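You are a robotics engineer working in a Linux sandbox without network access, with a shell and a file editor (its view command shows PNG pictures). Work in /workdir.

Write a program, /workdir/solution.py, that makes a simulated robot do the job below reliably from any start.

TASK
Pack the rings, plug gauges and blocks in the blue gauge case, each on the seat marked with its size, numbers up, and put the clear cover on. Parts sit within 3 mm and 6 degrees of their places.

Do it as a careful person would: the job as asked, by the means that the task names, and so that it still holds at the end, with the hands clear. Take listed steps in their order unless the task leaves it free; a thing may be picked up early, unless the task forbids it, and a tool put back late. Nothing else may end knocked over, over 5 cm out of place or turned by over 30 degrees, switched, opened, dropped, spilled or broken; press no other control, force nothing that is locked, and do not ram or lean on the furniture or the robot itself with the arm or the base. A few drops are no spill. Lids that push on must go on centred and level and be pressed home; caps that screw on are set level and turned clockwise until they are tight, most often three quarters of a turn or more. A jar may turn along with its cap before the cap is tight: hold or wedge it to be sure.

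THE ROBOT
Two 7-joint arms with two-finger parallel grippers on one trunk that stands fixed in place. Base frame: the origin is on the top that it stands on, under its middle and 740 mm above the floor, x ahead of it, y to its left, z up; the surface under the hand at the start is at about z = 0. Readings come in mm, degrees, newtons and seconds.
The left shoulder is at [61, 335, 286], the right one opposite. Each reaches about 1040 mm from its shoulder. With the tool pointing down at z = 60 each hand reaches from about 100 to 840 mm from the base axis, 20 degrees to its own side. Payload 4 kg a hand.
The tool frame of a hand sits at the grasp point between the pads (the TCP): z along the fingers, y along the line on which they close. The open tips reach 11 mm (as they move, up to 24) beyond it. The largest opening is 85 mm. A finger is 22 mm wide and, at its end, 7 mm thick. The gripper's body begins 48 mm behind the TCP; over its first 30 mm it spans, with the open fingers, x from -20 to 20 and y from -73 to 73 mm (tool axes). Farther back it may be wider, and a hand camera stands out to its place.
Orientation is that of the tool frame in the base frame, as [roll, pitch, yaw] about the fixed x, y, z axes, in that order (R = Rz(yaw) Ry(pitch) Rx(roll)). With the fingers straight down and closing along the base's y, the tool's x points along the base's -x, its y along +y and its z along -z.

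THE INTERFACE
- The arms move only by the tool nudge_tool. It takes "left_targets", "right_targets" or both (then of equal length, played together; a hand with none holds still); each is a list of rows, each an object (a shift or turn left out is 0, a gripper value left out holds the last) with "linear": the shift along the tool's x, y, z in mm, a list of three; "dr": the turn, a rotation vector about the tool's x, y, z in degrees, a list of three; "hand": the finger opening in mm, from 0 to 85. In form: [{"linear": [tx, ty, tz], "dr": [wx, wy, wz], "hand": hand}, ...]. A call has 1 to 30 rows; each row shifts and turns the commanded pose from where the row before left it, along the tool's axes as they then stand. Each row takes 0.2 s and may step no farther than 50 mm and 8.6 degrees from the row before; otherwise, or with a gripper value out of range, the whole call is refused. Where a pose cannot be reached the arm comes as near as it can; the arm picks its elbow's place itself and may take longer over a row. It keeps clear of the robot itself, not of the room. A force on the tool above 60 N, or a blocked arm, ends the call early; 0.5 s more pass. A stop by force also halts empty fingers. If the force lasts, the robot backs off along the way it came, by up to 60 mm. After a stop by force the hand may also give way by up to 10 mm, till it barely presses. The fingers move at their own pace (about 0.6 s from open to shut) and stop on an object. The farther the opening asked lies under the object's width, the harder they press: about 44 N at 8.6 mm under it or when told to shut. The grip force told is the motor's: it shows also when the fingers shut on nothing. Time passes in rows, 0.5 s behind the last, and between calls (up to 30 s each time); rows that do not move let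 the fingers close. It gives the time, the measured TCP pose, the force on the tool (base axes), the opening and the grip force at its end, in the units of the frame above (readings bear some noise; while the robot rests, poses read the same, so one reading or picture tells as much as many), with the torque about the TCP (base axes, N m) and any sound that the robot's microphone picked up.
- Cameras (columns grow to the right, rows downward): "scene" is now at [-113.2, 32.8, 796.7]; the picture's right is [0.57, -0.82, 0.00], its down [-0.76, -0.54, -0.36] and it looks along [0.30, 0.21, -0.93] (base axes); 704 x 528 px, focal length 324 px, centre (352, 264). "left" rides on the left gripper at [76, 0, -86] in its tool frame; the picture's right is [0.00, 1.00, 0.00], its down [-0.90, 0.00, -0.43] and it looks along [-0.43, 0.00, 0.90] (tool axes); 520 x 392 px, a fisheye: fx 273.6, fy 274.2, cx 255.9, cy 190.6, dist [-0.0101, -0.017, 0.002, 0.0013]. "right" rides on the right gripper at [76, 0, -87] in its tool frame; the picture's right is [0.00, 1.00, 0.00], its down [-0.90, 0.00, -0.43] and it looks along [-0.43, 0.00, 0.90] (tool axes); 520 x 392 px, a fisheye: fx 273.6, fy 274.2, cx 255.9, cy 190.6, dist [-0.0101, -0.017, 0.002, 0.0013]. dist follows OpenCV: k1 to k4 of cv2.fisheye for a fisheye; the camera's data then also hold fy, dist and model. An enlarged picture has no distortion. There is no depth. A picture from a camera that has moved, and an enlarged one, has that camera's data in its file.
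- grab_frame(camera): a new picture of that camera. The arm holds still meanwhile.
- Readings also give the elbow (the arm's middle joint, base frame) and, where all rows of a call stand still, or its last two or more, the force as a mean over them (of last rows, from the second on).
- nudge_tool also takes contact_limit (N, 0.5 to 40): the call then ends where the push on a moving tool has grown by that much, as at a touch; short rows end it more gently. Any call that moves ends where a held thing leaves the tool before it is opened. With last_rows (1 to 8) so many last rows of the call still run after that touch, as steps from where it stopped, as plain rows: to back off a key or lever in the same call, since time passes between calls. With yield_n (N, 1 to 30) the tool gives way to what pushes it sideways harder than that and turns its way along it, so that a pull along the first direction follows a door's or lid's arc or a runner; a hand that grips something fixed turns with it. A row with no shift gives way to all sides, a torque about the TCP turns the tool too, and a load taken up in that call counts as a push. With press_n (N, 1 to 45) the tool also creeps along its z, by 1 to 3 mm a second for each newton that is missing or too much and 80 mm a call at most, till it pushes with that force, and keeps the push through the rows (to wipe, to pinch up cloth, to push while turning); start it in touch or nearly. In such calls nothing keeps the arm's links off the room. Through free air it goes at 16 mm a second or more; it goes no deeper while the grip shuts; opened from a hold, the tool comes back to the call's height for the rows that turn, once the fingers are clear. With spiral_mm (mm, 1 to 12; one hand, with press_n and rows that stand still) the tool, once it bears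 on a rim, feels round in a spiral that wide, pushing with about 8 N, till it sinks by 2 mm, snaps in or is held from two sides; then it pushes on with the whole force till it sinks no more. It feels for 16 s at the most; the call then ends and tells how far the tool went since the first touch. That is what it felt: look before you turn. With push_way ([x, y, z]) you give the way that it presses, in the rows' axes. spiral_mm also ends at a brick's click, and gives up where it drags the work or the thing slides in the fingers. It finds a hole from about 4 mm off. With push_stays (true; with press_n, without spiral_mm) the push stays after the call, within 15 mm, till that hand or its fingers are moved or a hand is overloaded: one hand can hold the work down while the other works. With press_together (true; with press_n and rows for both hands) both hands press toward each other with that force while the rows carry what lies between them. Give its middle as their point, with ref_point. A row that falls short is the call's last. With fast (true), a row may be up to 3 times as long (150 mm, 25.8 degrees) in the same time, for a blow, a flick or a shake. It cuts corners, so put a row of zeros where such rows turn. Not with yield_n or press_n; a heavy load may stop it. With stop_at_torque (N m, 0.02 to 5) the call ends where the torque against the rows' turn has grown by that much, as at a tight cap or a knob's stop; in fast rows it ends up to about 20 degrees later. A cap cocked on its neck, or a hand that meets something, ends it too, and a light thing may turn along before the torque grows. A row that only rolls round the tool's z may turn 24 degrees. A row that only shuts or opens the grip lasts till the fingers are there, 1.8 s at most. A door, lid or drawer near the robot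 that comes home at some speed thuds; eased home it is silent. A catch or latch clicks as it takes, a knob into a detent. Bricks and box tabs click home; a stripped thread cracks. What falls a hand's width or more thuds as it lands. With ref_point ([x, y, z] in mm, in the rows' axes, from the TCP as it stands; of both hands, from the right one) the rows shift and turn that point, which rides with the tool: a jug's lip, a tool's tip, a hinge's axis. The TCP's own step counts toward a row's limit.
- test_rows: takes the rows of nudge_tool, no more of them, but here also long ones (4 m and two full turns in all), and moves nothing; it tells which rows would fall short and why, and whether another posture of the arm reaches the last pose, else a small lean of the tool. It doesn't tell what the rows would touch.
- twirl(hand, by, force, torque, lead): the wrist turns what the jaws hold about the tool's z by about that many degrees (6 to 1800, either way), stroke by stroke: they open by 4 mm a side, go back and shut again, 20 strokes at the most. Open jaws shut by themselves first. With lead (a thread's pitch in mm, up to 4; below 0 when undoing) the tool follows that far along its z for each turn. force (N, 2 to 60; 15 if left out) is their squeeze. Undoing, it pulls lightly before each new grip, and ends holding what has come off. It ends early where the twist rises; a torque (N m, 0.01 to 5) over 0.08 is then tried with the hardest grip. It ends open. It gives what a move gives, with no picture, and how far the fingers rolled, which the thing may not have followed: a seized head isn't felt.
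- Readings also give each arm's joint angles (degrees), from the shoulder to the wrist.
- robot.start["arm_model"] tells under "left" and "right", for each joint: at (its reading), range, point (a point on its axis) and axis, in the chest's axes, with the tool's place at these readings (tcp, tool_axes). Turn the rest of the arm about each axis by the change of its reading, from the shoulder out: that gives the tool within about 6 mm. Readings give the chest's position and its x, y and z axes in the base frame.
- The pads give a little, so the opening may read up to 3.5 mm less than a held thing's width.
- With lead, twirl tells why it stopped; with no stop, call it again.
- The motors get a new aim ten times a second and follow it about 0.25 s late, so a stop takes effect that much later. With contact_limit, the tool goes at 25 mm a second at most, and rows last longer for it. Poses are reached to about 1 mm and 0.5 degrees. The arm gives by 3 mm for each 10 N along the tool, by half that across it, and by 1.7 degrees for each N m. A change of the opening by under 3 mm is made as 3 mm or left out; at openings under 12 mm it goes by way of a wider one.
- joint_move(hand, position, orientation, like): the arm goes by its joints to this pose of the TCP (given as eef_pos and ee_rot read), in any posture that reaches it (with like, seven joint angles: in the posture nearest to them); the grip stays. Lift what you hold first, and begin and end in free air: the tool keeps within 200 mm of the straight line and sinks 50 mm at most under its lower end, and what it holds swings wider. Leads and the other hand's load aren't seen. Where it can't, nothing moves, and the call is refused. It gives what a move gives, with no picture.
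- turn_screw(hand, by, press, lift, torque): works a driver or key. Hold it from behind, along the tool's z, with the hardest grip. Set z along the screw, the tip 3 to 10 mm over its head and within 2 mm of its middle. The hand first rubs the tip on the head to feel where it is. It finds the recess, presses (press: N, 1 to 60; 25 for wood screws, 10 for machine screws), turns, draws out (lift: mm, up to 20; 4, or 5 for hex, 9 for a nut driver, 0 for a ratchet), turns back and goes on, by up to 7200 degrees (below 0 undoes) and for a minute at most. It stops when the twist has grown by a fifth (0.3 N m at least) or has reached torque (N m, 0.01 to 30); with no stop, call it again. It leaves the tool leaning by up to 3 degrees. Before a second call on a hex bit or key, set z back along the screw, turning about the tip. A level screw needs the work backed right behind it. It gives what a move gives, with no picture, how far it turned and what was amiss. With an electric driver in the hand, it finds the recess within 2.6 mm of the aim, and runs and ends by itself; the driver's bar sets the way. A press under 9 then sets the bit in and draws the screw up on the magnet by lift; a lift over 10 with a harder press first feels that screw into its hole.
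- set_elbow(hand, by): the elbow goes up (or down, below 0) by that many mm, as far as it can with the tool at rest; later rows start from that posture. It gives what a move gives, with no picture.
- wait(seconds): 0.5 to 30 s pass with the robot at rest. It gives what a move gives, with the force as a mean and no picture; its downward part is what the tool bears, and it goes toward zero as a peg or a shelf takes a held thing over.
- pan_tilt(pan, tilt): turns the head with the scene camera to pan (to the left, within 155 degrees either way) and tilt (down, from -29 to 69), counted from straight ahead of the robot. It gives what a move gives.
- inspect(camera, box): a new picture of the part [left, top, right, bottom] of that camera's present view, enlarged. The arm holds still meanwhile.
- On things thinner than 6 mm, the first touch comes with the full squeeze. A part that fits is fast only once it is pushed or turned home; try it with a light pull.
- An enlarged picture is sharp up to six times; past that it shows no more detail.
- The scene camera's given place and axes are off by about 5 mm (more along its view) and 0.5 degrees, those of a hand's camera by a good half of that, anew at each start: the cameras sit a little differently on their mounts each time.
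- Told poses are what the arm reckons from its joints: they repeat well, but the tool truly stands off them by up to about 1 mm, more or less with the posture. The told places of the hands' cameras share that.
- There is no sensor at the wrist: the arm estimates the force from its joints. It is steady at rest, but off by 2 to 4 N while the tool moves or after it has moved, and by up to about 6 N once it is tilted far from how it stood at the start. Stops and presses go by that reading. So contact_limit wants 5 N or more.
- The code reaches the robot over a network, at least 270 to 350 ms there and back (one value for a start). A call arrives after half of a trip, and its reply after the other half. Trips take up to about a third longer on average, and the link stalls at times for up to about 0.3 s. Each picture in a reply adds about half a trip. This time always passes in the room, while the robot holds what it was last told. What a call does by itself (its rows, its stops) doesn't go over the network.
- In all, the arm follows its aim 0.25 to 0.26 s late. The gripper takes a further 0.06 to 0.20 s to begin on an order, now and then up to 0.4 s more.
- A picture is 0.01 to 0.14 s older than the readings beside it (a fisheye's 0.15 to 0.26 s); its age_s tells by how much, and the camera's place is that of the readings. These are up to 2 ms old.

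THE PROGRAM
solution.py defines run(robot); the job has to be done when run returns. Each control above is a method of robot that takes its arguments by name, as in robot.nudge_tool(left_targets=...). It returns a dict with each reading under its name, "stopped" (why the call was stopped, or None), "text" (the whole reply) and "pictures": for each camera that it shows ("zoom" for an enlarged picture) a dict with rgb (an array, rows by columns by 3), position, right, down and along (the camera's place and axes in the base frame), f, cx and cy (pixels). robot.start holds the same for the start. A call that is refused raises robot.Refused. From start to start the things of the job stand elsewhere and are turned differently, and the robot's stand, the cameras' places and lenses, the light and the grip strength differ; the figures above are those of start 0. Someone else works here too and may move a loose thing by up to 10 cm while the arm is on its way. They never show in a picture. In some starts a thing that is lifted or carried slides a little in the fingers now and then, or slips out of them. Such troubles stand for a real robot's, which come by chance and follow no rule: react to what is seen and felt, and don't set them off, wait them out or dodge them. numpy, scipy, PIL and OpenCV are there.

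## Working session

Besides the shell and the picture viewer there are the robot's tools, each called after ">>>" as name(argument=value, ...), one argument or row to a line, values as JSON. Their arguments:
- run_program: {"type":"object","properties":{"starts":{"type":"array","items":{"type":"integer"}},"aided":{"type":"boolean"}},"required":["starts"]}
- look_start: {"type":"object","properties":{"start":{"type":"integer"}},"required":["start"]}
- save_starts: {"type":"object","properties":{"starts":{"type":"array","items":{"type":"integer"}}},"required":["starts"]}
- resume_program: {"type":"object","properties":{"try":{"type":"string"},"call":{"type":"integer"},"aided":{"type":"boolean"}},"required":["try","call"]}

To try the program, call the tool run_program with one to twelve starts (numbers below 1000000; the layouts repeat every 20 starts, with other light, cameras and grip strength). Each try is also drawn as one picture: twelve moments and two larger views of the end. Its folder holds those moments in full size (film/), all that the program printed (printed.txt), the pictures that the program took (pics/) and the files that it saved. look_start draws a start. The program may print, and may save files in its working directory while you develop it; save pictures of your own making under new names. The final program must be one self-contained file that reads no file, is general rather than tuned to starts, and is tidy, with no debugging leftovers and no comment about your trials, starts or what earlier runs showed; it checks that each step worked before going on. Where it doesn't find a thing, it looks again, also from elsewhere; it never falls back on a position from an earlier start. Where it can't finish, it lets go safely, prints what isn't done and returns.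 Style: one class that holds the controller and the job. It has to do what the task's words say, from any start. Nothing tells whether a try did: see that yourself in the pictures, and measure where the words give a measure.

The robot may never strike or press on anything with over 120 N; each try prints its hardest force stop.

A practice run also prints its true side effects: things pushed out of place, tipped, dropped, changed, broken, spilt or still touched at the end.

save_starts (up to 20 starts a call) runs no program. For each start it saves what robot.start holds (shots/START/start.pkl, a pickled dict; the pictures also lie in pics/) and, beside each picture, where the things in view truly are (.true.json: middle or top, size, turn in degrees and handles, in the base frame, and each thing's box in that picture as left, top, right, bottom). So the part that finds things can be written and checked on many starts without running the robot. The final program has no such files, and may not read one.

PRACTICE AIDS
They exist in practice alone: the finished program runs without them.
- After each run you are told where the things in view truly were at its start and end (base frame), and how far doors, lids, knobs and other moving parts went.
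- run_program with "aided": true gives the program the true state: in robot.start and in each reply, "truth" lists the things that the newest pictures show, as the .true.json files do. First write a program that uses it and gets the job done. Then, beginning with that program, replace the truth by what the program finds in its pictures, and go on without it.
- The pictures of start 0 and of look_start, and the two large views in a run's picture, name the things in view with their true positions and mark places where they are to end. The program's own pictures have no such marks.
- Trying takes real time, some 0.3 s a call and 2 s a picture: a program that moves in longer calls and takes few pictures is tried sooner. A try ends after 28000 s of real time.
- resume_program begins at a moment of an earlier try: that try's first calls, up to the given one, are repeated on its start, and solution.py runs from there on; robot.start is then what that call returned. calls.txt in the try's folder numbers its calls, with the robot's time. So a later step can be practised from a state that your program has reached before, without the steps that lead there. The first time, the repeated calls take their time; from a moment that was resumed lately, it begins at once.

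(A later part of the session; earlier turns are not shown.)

```bash
cd /workdir; cat src/p3_find.py src/p4_plan.py
```

```text
# ---------------------------------------------------------------- finding things in a picture

def filled(view, pixels):
    """A mask of the convex hull of the pixels."""
    mask = np.zeros(view.rgb.shape[:2], np.uint8)
    return cv2.fillConvexPoly(mask, cv2.convexHull(np.int32(np.clip(pixels, -3000, 3000).round())), 1) > 0


def patches(mask, least):
    """The pixels of each connected patch of the mask that has more than so many."""
    mask = cv2.morphologyEx(np.uint8(mask), cv2.MORPH_OPEN, np.ones((2, 2)))
    _, labels, stats, _ = cv2.connectedComponentsWithStats(mask)
    return [np.argwhere(labels == k)[:, ::-1] for k in np.flatnonzero(stats[:, cv2.CC_STAT_AREA] > least) if k]


def backdrop(view):
    return colour_mask(view, "table") | colour_mask(view, "case")


def open_ground(view):
    """A mask of the pixels that show the green table, or things on it, with no part of the robot in the way."""
    rows, columns = view.rgb.shape[:2]
    pixels = np.stack(np.meshgrid(np.arange(1.5, columns, 4), np.arange(1.5, rows, 4)), -1)
    points = on_level(view, pixels.reshape(-1, 2), 30)
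    free = in_work_area(points) & in_frame(view, pixels.reshape(-1, 2), 0)
    free[free] = ~hidden(view.pose[:3, 3], points[free], placed(np.eye(4), view.fingers, 2) + view.screens)
    free = cv2.resize(np.uint8(free.reshape(pixels.shape[:2])), (columns, rows), interpolation=cv2.INTER_NEAREST) > 0
    table = patches(backdrop(view) & free, 0.01 * free.size)
    return free & filled(view, np.vstack(table)) if table else free & False


def silhouette(view, thing):
    return project(view, apply(thing.pose, outline_of(thing)))


def guesses(view, kind, pixels):
    """Things that, standing on the table, might show as this patch."""
    rise = {"plug": 44, "ring": 10, "block": 19, "stand": 21, "cover": 92, "case": 34}[kind]
    points = on_level(view, pixels[::1 + len(pixels) // 1500], rise)[:, :2]
    middle, (length, width), angle = cv2.minAreaRect(np.float32(points))
    if width > length:
        length, width, angle = width, length, angle + 90
    pose = shift(*middle) @ turn(z=angle)
    if kind == "plug":
        tops = on_level(view, pixels, HEIGHT["plug"])[:, :2]
        outward = unit(tops.mean(0) - view.pose[:2, 3])
        brim = tops.mean(0) + outward * ((tops - tops.mean(0)) @ outward).max()
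        found = [(size, shift(*brim - outward * grip_width(kind, size) / 2)) for size in (None, 20)]
    elif kind == "ring":
        found = [(size, shift(*middle)) for size, outside in RING_OUTSIDE.items() if outside > width - 12]
    elif kind == "block":
        found = [(size, pose) for size in (40, 55)]
    elif kind == "case":
        found = [(None, pose @ turn(z=quarter)) for quarter in (0, 90)]
    else:
        spare = {"stand": 210, "cover": 70}[kind] - length
        found = [(None, pose @ shift(x=x)) for x in ((-spare / 2, spare / 2) if spare > 12 else (0,))]
    return [new_thing(kind, size, pose) for size, pose in found]


def settle(view, thing, reach):
    """The thing slid and turned on what it rests on, till it matches the view."""
    spins = thing.kind not in ("plug", "ring") or lean(thing.pose) > 45
    depth = LOCKED if thing.kind in PARTS else view.accuracy * norm(view.pose[:3, 3] - thing.pose[:3, 3])
    seen = fit([view], thing, [reach, reach, depth, LOCKED, LOCKED, 8 if spins else LOCKED], reach)
    seen.pose[2, 3] = thing.pose[2, 3]
    return seen


def has_area_of(kind, view, pixels):
    least, most = PATCH_AREA[kind]
    return least < len(pixels) * pixel_size(view, on_level(view, pixels.mean(0), 30)[0]) ** 2 < most


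def explain(view, ground, kinds, pixels, platforms):
    """The thing of one of these kinds, standing clear of the platforms, that best accounts for the patch, or None."""
    shape, best, best_merit = filled(view, pixels) & ground, None, 0.35
    for kind in kinds:
        for guess in guesses(view, kind, pixels) if has_area_of(kind, view, pixels) else []:
            thing = settle(view, guess, 9 if kind in PARTS else 16)
            drawn = filled(view, silhouette(view, thing)) & ground
            merit = thing.score * min(1, (drawn & shape).sum() / (drawn | shape).sum() + 0.25)
            if merit > best_merit and (kind not in PARTS or clearance(point_of(thing.pose, z=8)[None], platforms + TRUNK)[0] > 0):
                best, best_merit = thing, merit
    return best if best and best.score > LEAST_SCORE[best.kind] and best.seen >= LEAST_MARKS[best.kind] else None


def without(mask, view, things):
    """The mask less what these things cover: of the case only its posts, and of the cover its handle."""
    for thing in things:
        solids = solids_of(thing.kind, thing.size)
        pieces = {"case": [[post] for post in solids[2:]], "cover": [solids[1:]]}.get(thing.kind, [solids])
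        for pixels in (project(view, apply(thing.pose, surface(piece))) for piece in pieces):
            if in_frame(view, pixels, -5).any():
                mask = mask & (cv2.dilate(np.uint8(filled(view, pixels)), np.ones((7, 7))) == 0)
    return mask


def sightings(view, families, platforms, known):
    """The things that the view shows standing on the table, but for the known ones."""
    ground, found = open_ground(view), []
    for kinds in families:
        mask = without(colour_mask(view, kinds[0]) & ground, view, [t for t in known if t.kind in kinds])
        for pixels in sorted(patches(mask, 12), key=len, reverse=True):
            thing = mask[pixels[:, 1], pixels[:, 0]].mean() > 0.5 and explain(view, ground, kinds, pixels, platforms)
            if thing:
                found.append(thing)
                mask = without(mask, view, [thing]) & (thing.kind != "case")
    return found


def glimpses(view, kind, things):
    """The patches that may be a thing of that kind, and that none of the things accounts for."""
    lookalikes = {"plug": ("plug",), "block": (*PARTS, "stand", "case")}.get(kind, ("ring", "cover"))
    mask = without(colour_mask(view, kind) & open_ground(view), view, [t for t in things if t.kind in lookalikes])
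    return [pixels for pixels in patches(mask, 12) if has_area_of(kind, view, pixels)]


def stands_out(view, pixels):
    """Whether the patch is as stout as a part, and mostly has the table or the case round it."""
    size = pixel_size(view, on_level(view, pixels.mean(0), 30)[0])
    width, length = np.sort(cv2.minAreaRect(np.float32(pixels))[1]) + 1
    reach = cv2.distanceTransform(np.uint8(~filled(view, pixels)), cv2.DIST_L2, 3)
    border = (reach > 3) & (reach < 7)
    stout = width * size > 10 and length * size < 105 and len(pixels) > 0.42 * width * length
    return size < 2 and stout and backdrop(view)[border].mean() > 0.45


def off_ray(view, pixel):
    """The matrix that gives, from a point's place relative to the eye, its offset from the ray through that pixel."""
    ray = unit(on_level(view, pixel, 0)[0] - view.pose[:3, 3])
    return np.eye(3) - np.outer(ray, ray)


def triangulate(views, kind, things, near):
    """The point near this one at which the views glimpse a thing of that kind."""
    def offset(view, across, point):
        return norm(across @ (point - view.pose[:3, 3]))

    rays = [[off_ray(view, pixels.mean(0)) for pixels in glimpses(view, kind, things)] for view in views]
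    best, least = near, np.inf
    for first, across in [(view, across) for view, some in zip(views, rays) for across in some]:
        for z in range(8, 150, 8):
            point = near - across @ (near - first.pose[:3, 3])
            point = first.pose[:3, 3] + (point - first.pose[:3, 3]) * (z - first.pose[2, 3]) / (point[2] - first.pose[2, 3])
            gaps = [min([offset(view, other, point) for other in some] + [14]) for view, some in zip(views, rays)]
            cost = sum(gaps) + 0.15 * norm(point[:2] - near[:2]) + 0.02 * abs(z - near[2])
            if cost < least and norm(point[:2] - near[:2]) < 60:
                best, least = point, cost
    return best


def unlikeliness(thing, supports):
    """A cost for a pose in which the thing would float, or sink into what it rests on."""
    return 0.015 * np.clip(abs(clearance(apply(thing.pose, skin_of(thing)), supports).min()) - 2.5, 0, 10)


def however_it_lies(views, kind, sizes, middles, supports):
    """The thing of that kind, about one of these middles, that best matches the views; None if they show none."""
    pitches = {"plug": (0, 45, 90), "ring": (0, 25, 55, 85), "block": (0, 90), "cover": (0,)}[kind]
    free, fits = [6, 6, 6, 15, 15, 15], []
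    for middle, size, pitch in product(middles, sizes, pitches if len(middles) == 1 else [0]):
        for yaw in range(0, 180, 30) if kind in ("block", "cover") else range(0, 360 if pitch else 1, 45):
            guess = new_thing(kind, size, turn(z=yaw) @ turn(y=pitch), "measured")
            guess.pose[:3, 3] = middle - middle_of(guess)
            fits.append(fit(views, guess, free, 11))
    fits = [fit(views, thing, free, 4) for thing in sorted(fits, key=lambda t: -t.score * (t.seen >= 90))[:8]]
    if kind == "plug":
        fits = [changed(thing, pose=pose) for thing in fits for pose in turnovers(thing) if lean(pose) < 115]
    best = max(fits, key=lambda t: t.score - unlikeliness(t, supports) + 0.2 * steeliness(views, t))
    return squared_up(views, best) if best.seen >= 90 else None


def steeliness(views, thing):
    """How much steel the views show where a toppled plug has its pin, less how much they show beyond its head."""
    if thing.kind != "plug" or lean(thing.pose) < 60:
        return 0.0
    shares = []
    for heights in (np.arange(5, 20), np.arange(70, 85)):
        points = apply(thing.pose, np.outer(heights, [0, 0, 1]))
        shares.append(np.mean([sample(np.float32(colour_mask(view, "block")), project(view, points)) * in_sight(view, points)
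                               for view in views]))
    return shares[0] - shares[1]


def squared_up(views, thing):
    """The thing with one of its axes plumb if it matches about as well so, and if it is round, with its y level."""
    def turned_to(rotation):
        pose = np.eye(4)
        pose[:3, :3] = rotation
        pose[:3, 3] = middle_of(thing) - middle_of(changed(thing, pose=pose))
        return fit(views, changed(thing, pose=pose), [2, 2, 2, LOCKED, LOCKED, 2], 3)

    axes = thing.pose[:3, :3]
    if thing.kind in ("plug", "ring"):
        axes = (turn(z=np.degrees(np.arctan2(axes[1, 2], axes[0, 2]))) @ turn(y=lean(thing.pose)))[:3, :3]
    up = max([*axes.T, *-axes.T], key=lambda axis: axis[2])
    slant = np.degrees(np.arccos(min(up[2], 1)))
    free, plumb = turned_to(axes), turned_to(Rotation.align_vectors([[0, 0, 1]], [up])[0].as_matrix() @ axes)
    bonus = 0.12 if slant < 4 or (thing.kind == "plug" and lean(thing.pose) > 45) else 0.03
    return plumb if slant < 14 and plumb.score + bonus > free.score else free


def is_gone(view, thing, others):
    """Whether the view shows the thing's place, and nothing of its colour there but the others."""
    corners = apply(thing.pose, outline_of(thing))
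    size = pixel_size(view, corners.mean(0))
    if size > 2 or in_sight(view, corners, grow=3).mean() < 0.9:
        return False
    shape = filled(view, project(view, corners))
    around = cv2.distanceTransform(np.uint8(~shape), cv2.DIST_L2, 3) <= thing.doubt / size
    return without(colour_mask(view, thing.kind) & around, view, others).sum() < 0.15 * shape.sum()


def right_way_round(view, case):
    """The case, or the case turned by half a turn: whichever has bright posts where its posts belong."""
    posts = [(x, y, POST_TOP) for (kind, _), (x, y, _) in SEATS.items() if kind == "ring"]
    poses = [case.pose, case.pose @ turn(z=180)]
    return changed(case, pose=max(poses, key=lambda p: sample(tone(view, "print"), project(view, apply(p, posts))).sum()))


def camera_mount(views, cases):
    """How a hand's camera truly sits, and the case's pose, from the case as fitted to several views."""
    start = shift(*np.mean([case.pose[:2, 3] for case in cases], 0)) @ turn(z=heading(cases[0].pose))
    marks = [case.marks[0][case.marks[0][:, 6] > 1] for case in cases]
    spread = np.r_[5, 5, 8, 0.5, 0.5, 0.5, 20, 20, 5, np.full(3 * len(views), 0.35)]

    def solution(values):
        return screw(values[:6]), shift(*values[6:8]) @ start @ turn(z=values[8])

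    def errors(values):
        mount, pose = solution(values)
        offsets = values[9:].reshape(-1, 3)
        return np.concatenate([misses(changed(view, pose=shift(*offset) @ view.told @ mount), m, pose) / 0.25
                               for view, offset, m in zip(views, offsets, marks)] + [values / spread])

    return solution(least_squares(errors, np.zeros(len(spread)), loss="soft_l1", f_scale=2).x)


# ---------------------------------------------------------------- grips and what they cost

def shapes(things, margin=1.0):
    """The solids of the things, widened by that share of the doubt about their places."""
    widening = margin * np.array([1, 1, 0])
    return [s for t in things for s in placed(t.pose, solids_of(t.kind, t.size), t.doubt * widening)]


def likenesses(kind, pose):
    """The poses in which a thing of that kind is the same as in this one, and has its y as level."""
    spins = kind in ("plug", "ring") and abs(pose[2, 2]) > 0.999
    return np.array([pose @ turn(z=angle) for angle in range(0, 360, 15 if spins else 180)])


def attitudes(thing):
    """The poses in which the thing can rest on the table: upright, on its side and upside down."""
    rolls = {"cover": [turn()], "plug": [turn(), turn(y=90)], "ring": [turn(), turn(y=90), turn(y=180)],
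             "block": [turn(), turn(x=90), turn(x=180)]}[thing.kind]
    return [shift(z=-bottom_of(changed(thing, pose=pose))) @ pose for pose in rolls]


def lift_of(thing):
    """How far the thing has to rise straight up before it is free of what it rests on."""
    return 10 if stands_on_table(thing) else 75 if thing.kind == "cover" else 25


def steepness(angle):
    return (angle / 32) ** 2 + abs(angle) / 50


def seating_grips(thing):
    """Ways to hold an upright thing that leave the fingers clear of its seat, the plainest first.

    A grip has the tool's pose in the thing's frame, and the thing's poses that it goes with."""
    line, floor = GRIP_LINE[thing.kind]
    found = []
    for tilt, yaw in product((0, 15, -15, 30, -30, 45, -45, 60, -60), (0, 90) if thing.kind == "block" else (0,)):
        width = thing.size if yaw else grip_width(thing.kind, thing.size)
        sine, cosine = abs(np.sin(np.radians(tilt))), np.cos(np.radians(tilt))
        depth = min(23, (line - floor - 11 * sine) / cosine)
        found.append(Record(pose=shift(z=line) @ pointing_down(yaw, tilt) @ shift(z=depth - fingertip(width)),
                            width=width, poses=likenesses(thing.kind, thing.pose), cost=steepness(tilt) + yaw / 225))
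    return sorted(found, key=lambda grip: grip.cost)


def pinches(thing):
    """Where the pads can close on a part: a frame whose y runs from pad to pad, the width and the points of contact."""
    if thing.kind == "plug":
        found = [(shift(z=41), grip_width("plug", thing.size), 0, 11), (shift(z=31) @ turn(x=90), 62, 4, 4)]
    elif thing.kind == "ring":
        found = [(shift(z=8), RING_OUTSIDE[thing.size], 0, 7)]
    else:
        found = [(shift(z=10) @ way, width, 9, 9) for way, width in ((turn(), 20), (turn(x=90), 20), (turn(z=90), thing.size))]
    grid = np.array(list(product(np.linspace(-1, 1, 9), [0], np.linspace(-1, 1, 9))))
    return [(frame, width, apply(frame, grid * [x, 0, z])) for frame, width, x, z in found]


def turning_grips(thing, attitude):
    """Ways to hold a part, however it lies, that also let it be set on the table in that attitude."""
    found, alike, floor = [], likenesses(thing.kind, thing.pose), bottom_of(thing)
    for (frame, width, contact), tilt, roll in product(pinches(thing), range(0, 360, 15), (0, 180)):
        aim = frame @ turn(y=tilt) @ turn(z=roll)
        poses = alike[lean(alike @ aim) > 117]
        if not len(poses) or lean(attitude @ aim) < 117:
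            continue
        tools = np.array([*shift(z=-floor) @ poses, attitude]) @ aim
        x, _, z = apply(inv(aim), contact).T
        for side in (0, 5, -5, 10, -10):
            heights = apply(tools, rectangle(11, width / 2 + 7, 0) + [side, 0, 0])[..., 2].min(1)
            deepest = min(12, ((heights - 1.5) / -tools[:, 2, 2]).min())
            for depth in (deepest, deepest - 4):
                share = np.mean((abs(x - side) < 11) & (z < depth - 1))
                if share > 0.25:
                    cost = steepness(180 - lean(tools).min()) + 3 * (1 - share) + abs(side) / 30
                    found.append(Record(pose=aim @ shift(side, 0, depth - fingertip(width)), width=width, poses=poses, cost=cost))
    return sorted(found, key=lambda grip: grip.cost)


def crowding(gaps, least, ample):
    """A cost that grows as the gaps shrink from ample to least, and is infinite below that."""
    return np.where(gaps < least, np.inf, 3 * np.clip((ample - gaps) / (ample - least), 0, 1) ** 2)


def hand_cost(tools, opening, obstacles, ground):
    """For each way (a row of tool poses), how close the hand comes to things; its tips may skim the ground."""
    fingers = apply(tools, finger_points(round(opening)))
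    gaps = np.minimum(clearance(fingers, obstacles, 15).min((1, 2)),
                      clearance(apply(tools, WRIST_POINTS), obstacles + ground, 21).min((1, 2)) - 6)
    return np.where(clearance(fingers, ground, 5).min((1, 2)) > 0.5, crowding(gaps, 2.5, 14), np.inf)


def arm_cost(arm, tools, obstacles):
    """For each way, the cost of the arm's best posture from its first pose to its last, and the last joint angles."""
    swivels = (0, 50, -50)
    first, reached = (np.concatenate(parts) for parts in zip(*(posture(arm, tools[:, 0], s) for s in swivels)))
    last, reached_last = inverse(arm, np.tile(tools[:, -1], (len(swivels), 1, 1)), first, 5)
    cost = np.where(reached & reached_last, np.maximum(strain(arm, first), strain(arm, last)), np.inf)
    for joints in (first, last):
        _, points, _ = forward(arm, joints)
        shares = np.linspace(0, 1, 7)[:, None]
        bones = np.concatenate([points[:, a, None] + shares * (points[:, b] - points[:, a])[:, None]
                                for a, b in ((2, 3), (3, 5), (5, 6))], 1)
        cost = cost + 0.5 * crowding(clearance(bones, obstacles, 90).min(1) - 46, 6, 40)
    cost = (cost + abs(first[:, 2]) / 60).reshape(len(swivels), -1)
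    best = cost.argmin(0), np.arange(len(tools))
    return cost[best], last.reshape(len(swivels), -1, 7)[best]
```

```bash
cd /workdir; sed -n 1,460p src/p5_job.py
```

```text
class GaugePacker:
    """Moves the arms, keeps track of the things on the table and does the job.

    A step that does not work out raises RuntimeError; the job then takes stock and tries again."""

    def __init__(self, robot):
        self.robot, self.readings = robot, robot.start
        self.arms = {hand: arm_of(robot.start, hand) for hand in HANDS}
        self.aims = {hand: self.tool(hand) for hand in HANDS}
        self.gains = dict.fromkeys(HANDS + ("scene",), np.ones(3, np.float32))
        self.lenses = {hand: view_of(robot.start["pictures"][hand], np.eye(4), 1) for hand in HANDS}
        for hand, lens in self.lenses.items():
            lens.pose = inv(self.tool(hand)) @ lens.told
        self.mounts = {}  # for each calibrated camera, how it sits off its told pose
        self.numbers = {}  # for each plug size, its marking on the case
        self.hand = None  # the hand at work, while the other is parked
        self.things, self.current, self.load = [], None, None
        self.barred = []  # the tool poses that a hand failed to get to
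        self.dismissed = []  # the supposed things that turned out not to be there
        self.mishap = np.array([350.0, 0.0])  # where something last went wrong
        self.unseen = np.zeros((0, 3))  # the places on the table that no picture has shown
        self.not_found = set()  # the kinds that were short after the last search

    # ------------------------------------------------------------ readings and plain moves

    def call(self, name, **arguments):
        reply = getattr(self.robot, name)(**arguments)
        if "left_eef_pos" in reply:
            self.readings = reply
        return reply

    def tool(self, hand=None):
        hand = hand or self.hand
        pose = shift(*self.readings[hand + "_eef_pos"])
        pose[:3, :3] = Rotation.from_euler("xyz", self.readings[hand + "_ee_rot"], degrees=True).as_matrix()
        return pose

    def joints(self, hand=None):
        return np.array(self.readings[(hand or self.hand) + "_joint angles"], float)

    def opening(self):
        return self.readings[self.hand + "_grip_width"]

    def is_near(self, hand, pose):
        distance, angle = apart(self.aims[hand], pose)
        return distance < 30 and angle < 10

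    def has_slipped(self):
        return self.load and self.readings[self.load.hand + "_grip_width"] < self.load.width - 5

    def check_grip(self):
        if self.has_slipped():
            raise RuntimeError(f"the {self.load.thing.kind} slipped out of the fingers")

    def play(self, poses, opening=None, **options):
        """Steps the working hand through the poses, and tells whether it got to the last."""
        rows = rows_of(self.aims[self.hand], poses, opening)
        for first in range(0, len(rows), 30):
            reply = self.call("nudge_tool", **{self.hand + "_targets": rows[first:first + 30]}, **options)
            if reply["stopped"]:
                break
        distance, angle = apart(self.tool(), poses[-1])
        on_aim = distance < 2 and angle < 1.2 and not reply["stopped"]
        self.aims[self.hand] = poses[-1] if on_aim else self.tool()
        self.check_grip()
        return distance < 6 and angle < 3 and not reply["stopped"]

    def glide(self, poses, opening=None, step=45):
        """Goes through free air in straight lines, pausing at sharp corners and at the end."""
        corners = [self.aims[self.hand]] + list(poses)
        steps = []
        for before, corner, after in zip(corners, corners[1:], corners[2:] + [None]):
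            steps += steps_along(before, [corner], step, 8.3)
            if after is None or unit((corner - before)[:3, 3]) @ unit((after - corner)[:3, 3]) < 0.6:
                steps.append(corner)
        if self.play(steps, opening):
            return
        if self.readings["stopped"] or apart(self.tool(), poses[-1])[0] > 15 or not self.play([poses[-1]] * 2):
            raise RuntimeError(f"the {self.hand} hand did not get there ({self.readings['stopped'] or 'out of reach'})")

    def feel(self, pose, limit, step=5):
        """Goes slowly to the pose, or till the hand meets something; tells whether it got there."""
        return self.play(steps_along(self.aims[self.hand], [pose], step, 1), contact_limit=limit)

    def set_fingers(self, opening):
        self.play([self.aims[self.hand]], opening)

    def verdict(self, hand, poses, opening):
        rows = rows_of(self.aims[hand], list(poses), opening)
        try:
            return self.call("test_rows", **{hand + "_targets": rows})["text"]
        except self.robot.Refused as refusal:
            return str(refusal)

    def can_follow(self, poses, opening):
        return "every row is in reach" in self.verdict(self.hand, poses, opening)

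    def can_reach(self, hand, pose, opening):
        """Asks the robot whether some posture reaches the pose, and remembers it if none does."""
        verdict = self.verdict(hand, [pose], opening)
        if "every row is in reach" in verdict or "another posture of the arm reaches" in verdict:
            return True
        self.barred.append((hand, pose))
        return False

    # ------------------------------------------------------------ travel

    def obstacles(self, *leave_out):
        return TRUNK + shapes(t for t in self.things if not among(t, leave_out))

    def cargo(self, opening):
        """Points on the hand and on what it holds, in the tool's frame."""
        points = [finger_points(round(opening)), WRIST_POINTS]
        if self.load:
            points.append(apply(self.load.pose, skin_of(self.load.thing)))
        return np.vstack(points)

    def routes(self, goal, joints, opening, raised):
        """Ways to the goal that clear everything, the lowest first.

        They swing the way the joints would, with the shoulder raised by that angle on the way."""
        start, now, cargo = self.aims[self.hand], self.joints(), self.cargo(opening)
        obstacles = self.obstacles() + [TABLE]

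        def bottom(pose):
            return apply(pose, cargo)[:, 2].min()

        def gap(poses):
            return clearance(apply(np.array(poses), cargo), obstacles, 20).min()

        shares = np.linspace(0, 1, int(abs(joints - now).max() / 24) + 2)
        shares = np.r_[0, shares, 1] if raised else shares
        postures = now + shares[:, None] * (joints - now) - [0, raised, 0, 0, 0, 0, 0]
        swing = [start, *forward(self.arms[self.hand], postures)[0][1:-1], goal]
        bottoms = np.array([bottom(pose) for pose in swing])
        needed = min(13, 0.85 * gap([start, goal]))
        distance, angle = apart(start, goal)
        if not raised and distance < 70 and angle < 20 and gap(steps_along(start, [goal], 15, 5)) > needed:
            yield [goal]
        if lean(np.array(swing)).min() < 110:
            return
        for floor, bulge in product((76, 97, 120, 170, 250), (0, 130)):
            heights = np.maximum(floor, bottoms if raised else bottoms[0] + shares * (bottoms[-1] - bottoms[0]))
            route = [shift(bulge * np.sin(np.pi * share), 0, rise) @ pose
                     for pose, share, rise in zip(swing, shares, heights - bottoms)]
            route = route[int(heights[0] < bottoms[0] + 0.01):] + [goal] * int(heights[-1] > bottoms[-1] + 0.01)
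            if gap(steps_along(start, route, 25, 12)) > needed:
                yield route

    def travel(self, goal, joints, opening=None, onward=()):
        """Brings the hand to the goal, in a posture from which it can go on through the onward poses."""
        widest = max(opening or 0, self.opening())
        for raised in (0, 18, 32):
            for route in islice(self.routes(goal, joints, widest, raised), 2):
                if self.can_follow(route + list(onward), opening):
                    self.glide(route, opening, 30 if self.load else 45)
                    return True
        return self.swing_over(goal, joints, opening, onward)

    def swing_over(self, goal, joints, opening, onward):
        """Travels by the joints, well above everything."""
        cargo = self.cargo(max(opening or 0, self.opening()))
        rise, high = (shift(z=max(0, 175 - apply(pose, cargo)[:, 2].min())) @ pose for pose in (self.aims[self.hand], goal))
        ways = steps_along(self.aims[self.hand], [rise], 20, 9) + steps_along(goal, [high], 20, 9)
        if clearance(apply(np.array(ways), cargo), self.obstacles(), 20).min() < 2 or not self.can_follow([rise], None):
            return False
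        self.glide([rise])
        try:
            self.call("joint_move", hand=self.hand, position=high[:3, 3].tolist(), like=joints.tolist(),
                      orientation=Rotation.from_matrix(high[:3, :3]).as_euler("xyz", degrees=True).tolist())
        except self.robot.Refused:
            return False
        self.aims[self.hand] = self.tool()
        self.check_grip()
        if not self.can_follow([goal, *onward], opening):
            return False
        self.glide([goal], opening)
        return True

    def park(self):
        """Takes the working hand out to its own side, where it looks down at that end of the table."""
        side = SIDE[self.hand]
        for x, y, z in ((400, 580, 320), (330, 620, 380)):
            goal = shift(x, side * y, z) @ pointing_down(side * 140, 0)
            if self.travel(goal, posture(self.arms[self.hand], goal[None], 0)[0][0], None if self.load else 85):
                self.hand = None
                return
        raise RuntimeError(f"the {self.hand} arm found no way aside")

    def use(self, hand):
        if self.hand not in (None, hand):
            self.park()
        self.hand = hand

    # ------------------------------------------------------------ looking

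    def look(self, camera=None, window=None):
        """A view of that camera or of the working hand's, enlarged if a window is given."""
        camera = camera or self.hand
        if window is None:
            picture = self.call("grab_frame", camera=camera)["pictures"][camera]
        else:
            picture = self.call("inspect", camera=camera, box=[int(edge) for edge in window])["pictures"]["zoom"]
        view = view_of(picture, self.mounts.get(camera, np.eye(4)), self.gains[camera])
        self.gains[camera] = view.gain
        view.accuracy = 0.016 if camera == "scene" else 0.006 if camera in self.mounts else 0.035
        view.screens = placed(np.eye(4), TRUNK, 4)
        for hand in HANDS:
            if hand == camera:
                view.fingers = placed(self.tool(hand), finger_solids(self.readings[hand + "_grip_width"]))
                view.screens += links(self.arms[hand], self.joints(hand))[:1]
            else:
                view.screens += links(self.arms[hand], self.joints(hand))
        return view

    def close_up(self, points):
        """An enlarged view of these points by the working hand's camera."""
        lens = self.lenses[self.hand]
        pixels = project(changed(lens, pose=self.tool() @ lens.pose @ self.mounts.get(self.hand, np.eye(4))), points)
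        limits = np.array(lens.rgb.shape[1::-1])
        half = np.clip(np.ptp(pixels, axis=0).max() / 2 + 12, 42, limits.min() / 2 - 1)
        middle = np.clip((pixels.min(0) + pixels.max(0)) / 2, half, limits - half)
        return self.look(window=np.r_[middle - half, middle + half])

    # ------------------------------------------------------------ keeping track of the things

    def all_of(self, kind, *states):
        return [t for t in self.things if t.kind == kind and (t.state in states or not states)]

    def in_state(self, *states):
        return [t for t in self.things if t.state in states]

    def certain(self):
        return self.in_state("loose", "measured", "packed")

    def missing(self):
        kinds = [t.kind for t in self.certain()] + ([self.load.thing.kind] if self.load else [])
        return {kind for kind, count in COUNT.items() if kinds.count(kind) < count}

    def free_sizes(self, kind):
        return [size for part, size in SEATS if part == kind and all(t.size != size for t in self.all_of(kind, "packed"))]

    def case(self):
        return self.all_of("case")[0]

    def move_case(self, pose, doubt):
        """Notes where the case stands, and with it the parts in it."""
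        case, pose = self.case(), shift(*pose[:2, 3]) @ turn(z=heading(pose))
        for thing in self.in_state("packed"):
            thing.pose = pose @ inv(case.pose) @ thing.pose
        case.pose, case.doubt = pose, doubt

    def platforms(self):
        return [s for s in shapes(self.all_of("case") + self.all_of("stand"), 0) if not s.round]

    def forget(self, thing):
        self.things = [t for t in self.things if t is not thing]

    def take_stock(self, view):
        """Brings the list of things up to date with what the view shows."""
        known, others, shown = self.in_state("measured", "packed"), self.in_state("loose", *UNSURE), []
        case_is_located = any(case.doubt < 2 for case in self.all_of("case"))
        for new in sightings(view, FAMILIES[case_is_located:], self.platforms(), known):
            new.doubt = min(20, view.accuracy * norm(new.pose[:3, 3] - view.pose[:3, 3]) * max(1, 64 / new.seen) ** 2)
            new = right_way_round(view, new) if new.kind == "case" else new
            is_known = any(t.kind == new.kind and norm(middle_of(t) - middle_of(new)) < new.doubt + 10 for t in known)
            if not is_known and (new.kind not in PARTS or self.free_sizes(new.kind)):
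                shown.append(self.merge(new, [t for t in others if t.kind == new.kind and not among(t, shown)]))
        blinds = self.platforms() + shapes([t for t in known if t.kind in PARTS], 0)
        for thing in others:
            if thing.state == "loose" and thing.kind not in ("case", "stand") and not among(thing, shown):
                if is_gone(changed(view, screens=view.screens + blinds), thing, shown):
                    self.forget(thing)
        if self.mounts:
            self.note_glimpses(view)
        wary = changed(view, screens=placed(np.eye(4), view.screens, 22))
        sharp = norm(self.unseen - view.pose[:3, 3], axis=1) / view.focal[0] < 2.2
        self.unseen = self.unseen[~(sharp & in_sight(wary, self.unseen, grow=8, margin=25))]

    def note_glimpses(self, view):
        """Enters the patches that may be a missing thing, unless they have twice been found to be none."""
        for kind in sorted(self.missing() - {"case", "stand"}):
            glaring = placed(np.eye(4), TRUNK + shapes(self.all_of("cover") if kind == "block" else [], 0), 10)
            for pixels in glimpses(view, kind, self.certain()):
                lead = new_thing(kind, min(self.free_sizes(kind), default=None), np.eye(4), "glimpsed")
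                lead.pose[:2, 3] = on_level(view, pixels.mean(0), middle_of(lead)[2])[0, :2]
                is_new = all(distance_across(t, lead) > 45 for t in self.all_of(kind, *UNSURE))
                failures = sum(t.kind == kind and distance_across(t, lead) < 35 for t in self.dismissed)
                if is_new and failures < 2 and (kind == "plug" or stands_out(view, pixels)):
                    if not hidden(view.pose[:3, 3], on_level(view, pixels.mean(0), 0), glaring)[0]:
                        self.things.append(lead)

    def merge(self, new, twins):
        """Enters a sighting, as one of the twins if it is near enough; gives the entry."""
        old = min(twins, key=lambda t: norm(middle_of(t) - middle_of(new)), default=None)
        moved = old is None or norm(middle_of(old) - middle_of(new)) > old.doubt + new.doubt + 10
        if old is None or (moved and new.kind in PARTS):
            self.things.append(new)
            return new
        if new.kind == "case" and new.doubt < old.doubt:
            self.move_case(new.pose, new.doubt)
        elif new.kind != "case" and (new.doubt < 1.5 * old.doubt or (moved and new.kind == "cover")):
            if new.kind != "plug" or grip_width("plug", old.size) != grip_width("plug", new.size):
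                old.size = new.size
            old.pose, old.doubt = new.pose, new.doubt
        return old

    # ------------------------------------------------------------ finding and measuring

    def survey(self):
        """Looks over the whole table with the head camera, with both arms out of the way."""
        for hand in HANDS if not self.things else filter(None, [self.hand]):
            self.hand = hand
            self.park()
        x, y = np.meshgrid(np.arange(WORK_AREA[0] + 40, WORK_AREA[1], 40), np.arange(40 - WORK_AREA[2], WORK_AREA[2], 40))
        cells = np.c_[x.ravel(), y.ravel(), np.full(x.size, 15.0)]
        room = np.minimum(clearance(cells, TRUNK, 100), cells[:, 0] - WORK_AREA[0])
        self.unseen = np.vstack([cells[room > 10], cells[room > 95] + [0, 0, 80]])  # the high ones for the cover's handle
        self.call("pan_tilt", pan=0, tilt=69)
        whole = self.look("scene")
        for y in (0, 330, -330):
            corners = project(whole, rectangle(400, 330, 0) + [270, y, 0])
            limits = whole.rgb.shape[1::-1]
            self.take_stock(self.look("scene", np.r_[corners.min(0).clip(0, limits), corners.max(0).clip(0, limits)]))
        for hand in HANDS:
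            if not self.all_of("cover"):
                self.take_stock(self.look(hand))

    def vantage(self, point, distance, hands=HANDS, shun=(), facing=None):
        """Brings a hand's camera to look at the point, and tells whether it did.

        The hand is not turned like the shunned poses, and sees a face that has the given normal."""
        tools = np.array([shift(*point) @ pointing_down(yaw, tilt) @ shift(z=-distance)
                          for tilt in (0, 20, -20, 40, -40, 55) for yaw in range(0, 360, 20)])
        base = ((180 - lean(tools)) / 30) ** 2 + hand_cost(tools[:, None], 85, self.obstacles(), [TABLE])
        for pose in shun:
            base += 8 * np.exp(-(norm(rotation_vector(inv(pose) @ tools), axis=1) / 55) ** 2)
        eyes = apply(tools, [self.lenses[HANDS[0]].pose[:3, 3]])[:, 0]
        base[hidden(point, eyes, placed(np.eye(4), TRUNK, 10))] = np.inf
        if facing is not None:
            base[unit(eyes - point) @ facing < 0.55] = np.inf
        options = []
        for hand in hands:
            costs, joints = self.reach_cost(hand, tools[:, None], self.obstacles())
            options += zip(base + costs + self.effort(hand, joints), [hand] * len(tools), tools, joints)
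        for cost, hand, tool, joints in sorted(options, key=lambda option: option[0])[:5]:
            if np.isfinite(cost):
                self.use(hand)
                if self.travel(tool, joints, 85):
                    return True
                self.barred.append((hand, tool))
        return False

    def good_look(self, point, distance, shun=(), facing=None):
        """A view of the point by a calibrated camera, or None if no hand gets there."""
        while self.vantage(point, distance, HANDS, shun, facing):
            if self.hand in self.mounts:
                return self.look()
            self.calibrate()
        return None

    def search(self):
        """Looks at the places that no picture has shown yet, till nothing is missing or there is a lead."""
        for _ in range(14):
            missing, high = self.missing(), self.unseen[:, 2] > 50
            spots = self.unseen[high if "cover" in missing and high.any() else ~high & bool(missing - {"cover"})]
            if self.in_state(*UNSURE) or not len(spots):
                break
            spot = spots[norm(spots[:, :2] - (300, 0), axis=1).argmin()]
            self.unseen = self.unseen[norm(self.unseen - spot, axis=1) > 45]
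            if self.vantage(spot, 230):
                self.take_stock(self.look())
        if self.hand and self.tool()[0, 3] < 100:  # from beside the trunk few ways lead on
            self.park()

    def calibrate(self):
        """Finds how the working hand's camera sits, from three views of the case."""
        views, cases, tools = [], [], []
        while len(views) < 3:
            if len(tools) > 5 or not self.vantage(point_of(self.case().pose, z=INSERT_TOP), 190, [self.hand], tools):
                raise RuntimeError(f"the {self.hand} camera got no good views of the case")
            tools.append(self.tool())
            view = self.look()
            case = fit([self.view_for(self.case(), view)], self.case(), [20, 20, 8, 1, 1, 4], 25)
            if labels_seen(case) >= 4:
                views.append(view)
                cases.append(case)
                self.learn_numbers(case.pose)
        self.mounts[self.hand], pose = camera_mount(views, cases)
        self.move_case(pose, 0.5)
        for view in views:
            self.take_stock(changed(view, pose=view.told @ self.mounts[self.hand], accuracy=0.006))

    def view_for(self, thing, view):
        """The view, knowing what hides this thing or blends with it."""
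        others = [t for t in self.certain() if t.kind in PARTS and t is not thing]
        if self.load and self.load.thing.kind in PARTS and self.load.thing is not thing:
            others.append(changed(self.load.thing, pose=self.tool() @ self.load.pose, doubt=2))
        screens = shapes([thing], 0)[2:] if thing.kind == "case" else placed(np.eye(4), self.platforms(), -1.5)
        return changed(view, screens=view.screens + screens + shapes(others, 0.5),
                       lookalikes=shapes([t for t in others if t.kind == thing.kind], 0.5))

    def learn_numbers(self, case_pose):
        """Keeps the markings of the plugs' seats, to compare the plugs' own numbers with."""
        labels = {size: case_pose @ shift(x, y, LABEL_TOP) for (kind, size), (x, y, _) in LABELS.items()
                  if kind == "plug" and size not in self.numbers}
        if labels:
            borders = {size: apply(pose, rectangle(15, 7.5, 0)) for size, pose in labels.items()}
            view = self.view_for(self.case(), self.close_up(np.vstack(list(borders.values()))))
            for size, pose in labels.items():
                text = glyphs(view, pose, 15, 7.5) if in_sight(view, borders[size], grow=2).all() else None
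                if text is not None:
                    self.numbers[size] = text

    def read_number(self, plug):
        """The size that is printed on the plug, or None if it cannot be told."""
        view = self.close_up(apply(plug.pose, outline_of(plug)))
        sharp = max((settle(view, changed(plug, size=size), 4) for size in (None, 20)), key=lambda t: t.score)
        radius = grip_width("plug", sharp.size) / 2 - 0.8
        text = glyphs(view, sharp.pose @ shift(z=HEIGHT["plug"]), radius, radius, radius)
        if text is None or len(self.numbers) < 4:
            return None
        likeness = {size: max((text * model).sum(), (text[::-1, ::-1] * model).sum()) for size, model in self.numbers.items()}
        second, best = sorted(likeness, key=likeness.get)[-2:]
        return best if likeness[best] > 0.7 and likeness[best] - likeness[second] > 0.03 else None

    def shows_number(self, thing):
        """Whether the working hand's camera sees print on the ring or block where its number belongs."""
        view = self.close_up(apply(thing.pose, corners_of(thing.kind, thing.size)))
        return inkiness(self.view_for(thing, view), thing) > 0.2

    def find_number(self, thing):
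        """Turns the entry of a ring or block so that its z is toward its number: beneath it, if none is to be seen."""
        for pose in turnovers(thing):
            thing.pose, face = pose, point_of(pose, z=HEIGHT[thing.kind])
            if lean(pose) < 125 and self.vantage(face, 130, self.mounts, facing=pose[:3, 2]) and self.shows_number(thing):
                return

    def hiding_places(self, thing):
        """Where near the thing's entry a block might lie on the stand, which is as grey as it is."""
        grid = list(product(range(-98, 99, 14), (-14, 0, 14), [HEIGHT["stand"] + HEIGHT["block"]]))
        places = [place for stand in self.all_of("stand") for place in apply(stand.pose, grid)]
        return [place for place in places if thing.kind == "block" and norm((place - middle_of(thing))[:2]) < 100]

    def pin_down(self, thing):
        """Measures from three sides how a thing lies that may have fallen, or finds that it is not there."""
        views, viewpoints, point = [], [], middle_of(thing)
        for distance in (170, 130, 130):
            view = self.good_look(point, distance, viewpoints)
            if view:
                self.take_stock(view)
                views.append(view)
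                viewpoints.append(self.tool())
                point = triangulate(views, thing.kind, self.certain(), point)
        self.forget(thing)
        sizes = {"plug": (None, 20), "cover": (None,)}.get(thing.kind) or self.free_sizes(thing.kind)
        views, supports = [self.view_for(thing, view) for view in views], [TABLE] + shapes(self.certain(), 0)
        fits = (however_it_lies(views, thing.kind, sizes, middles, supports)
```

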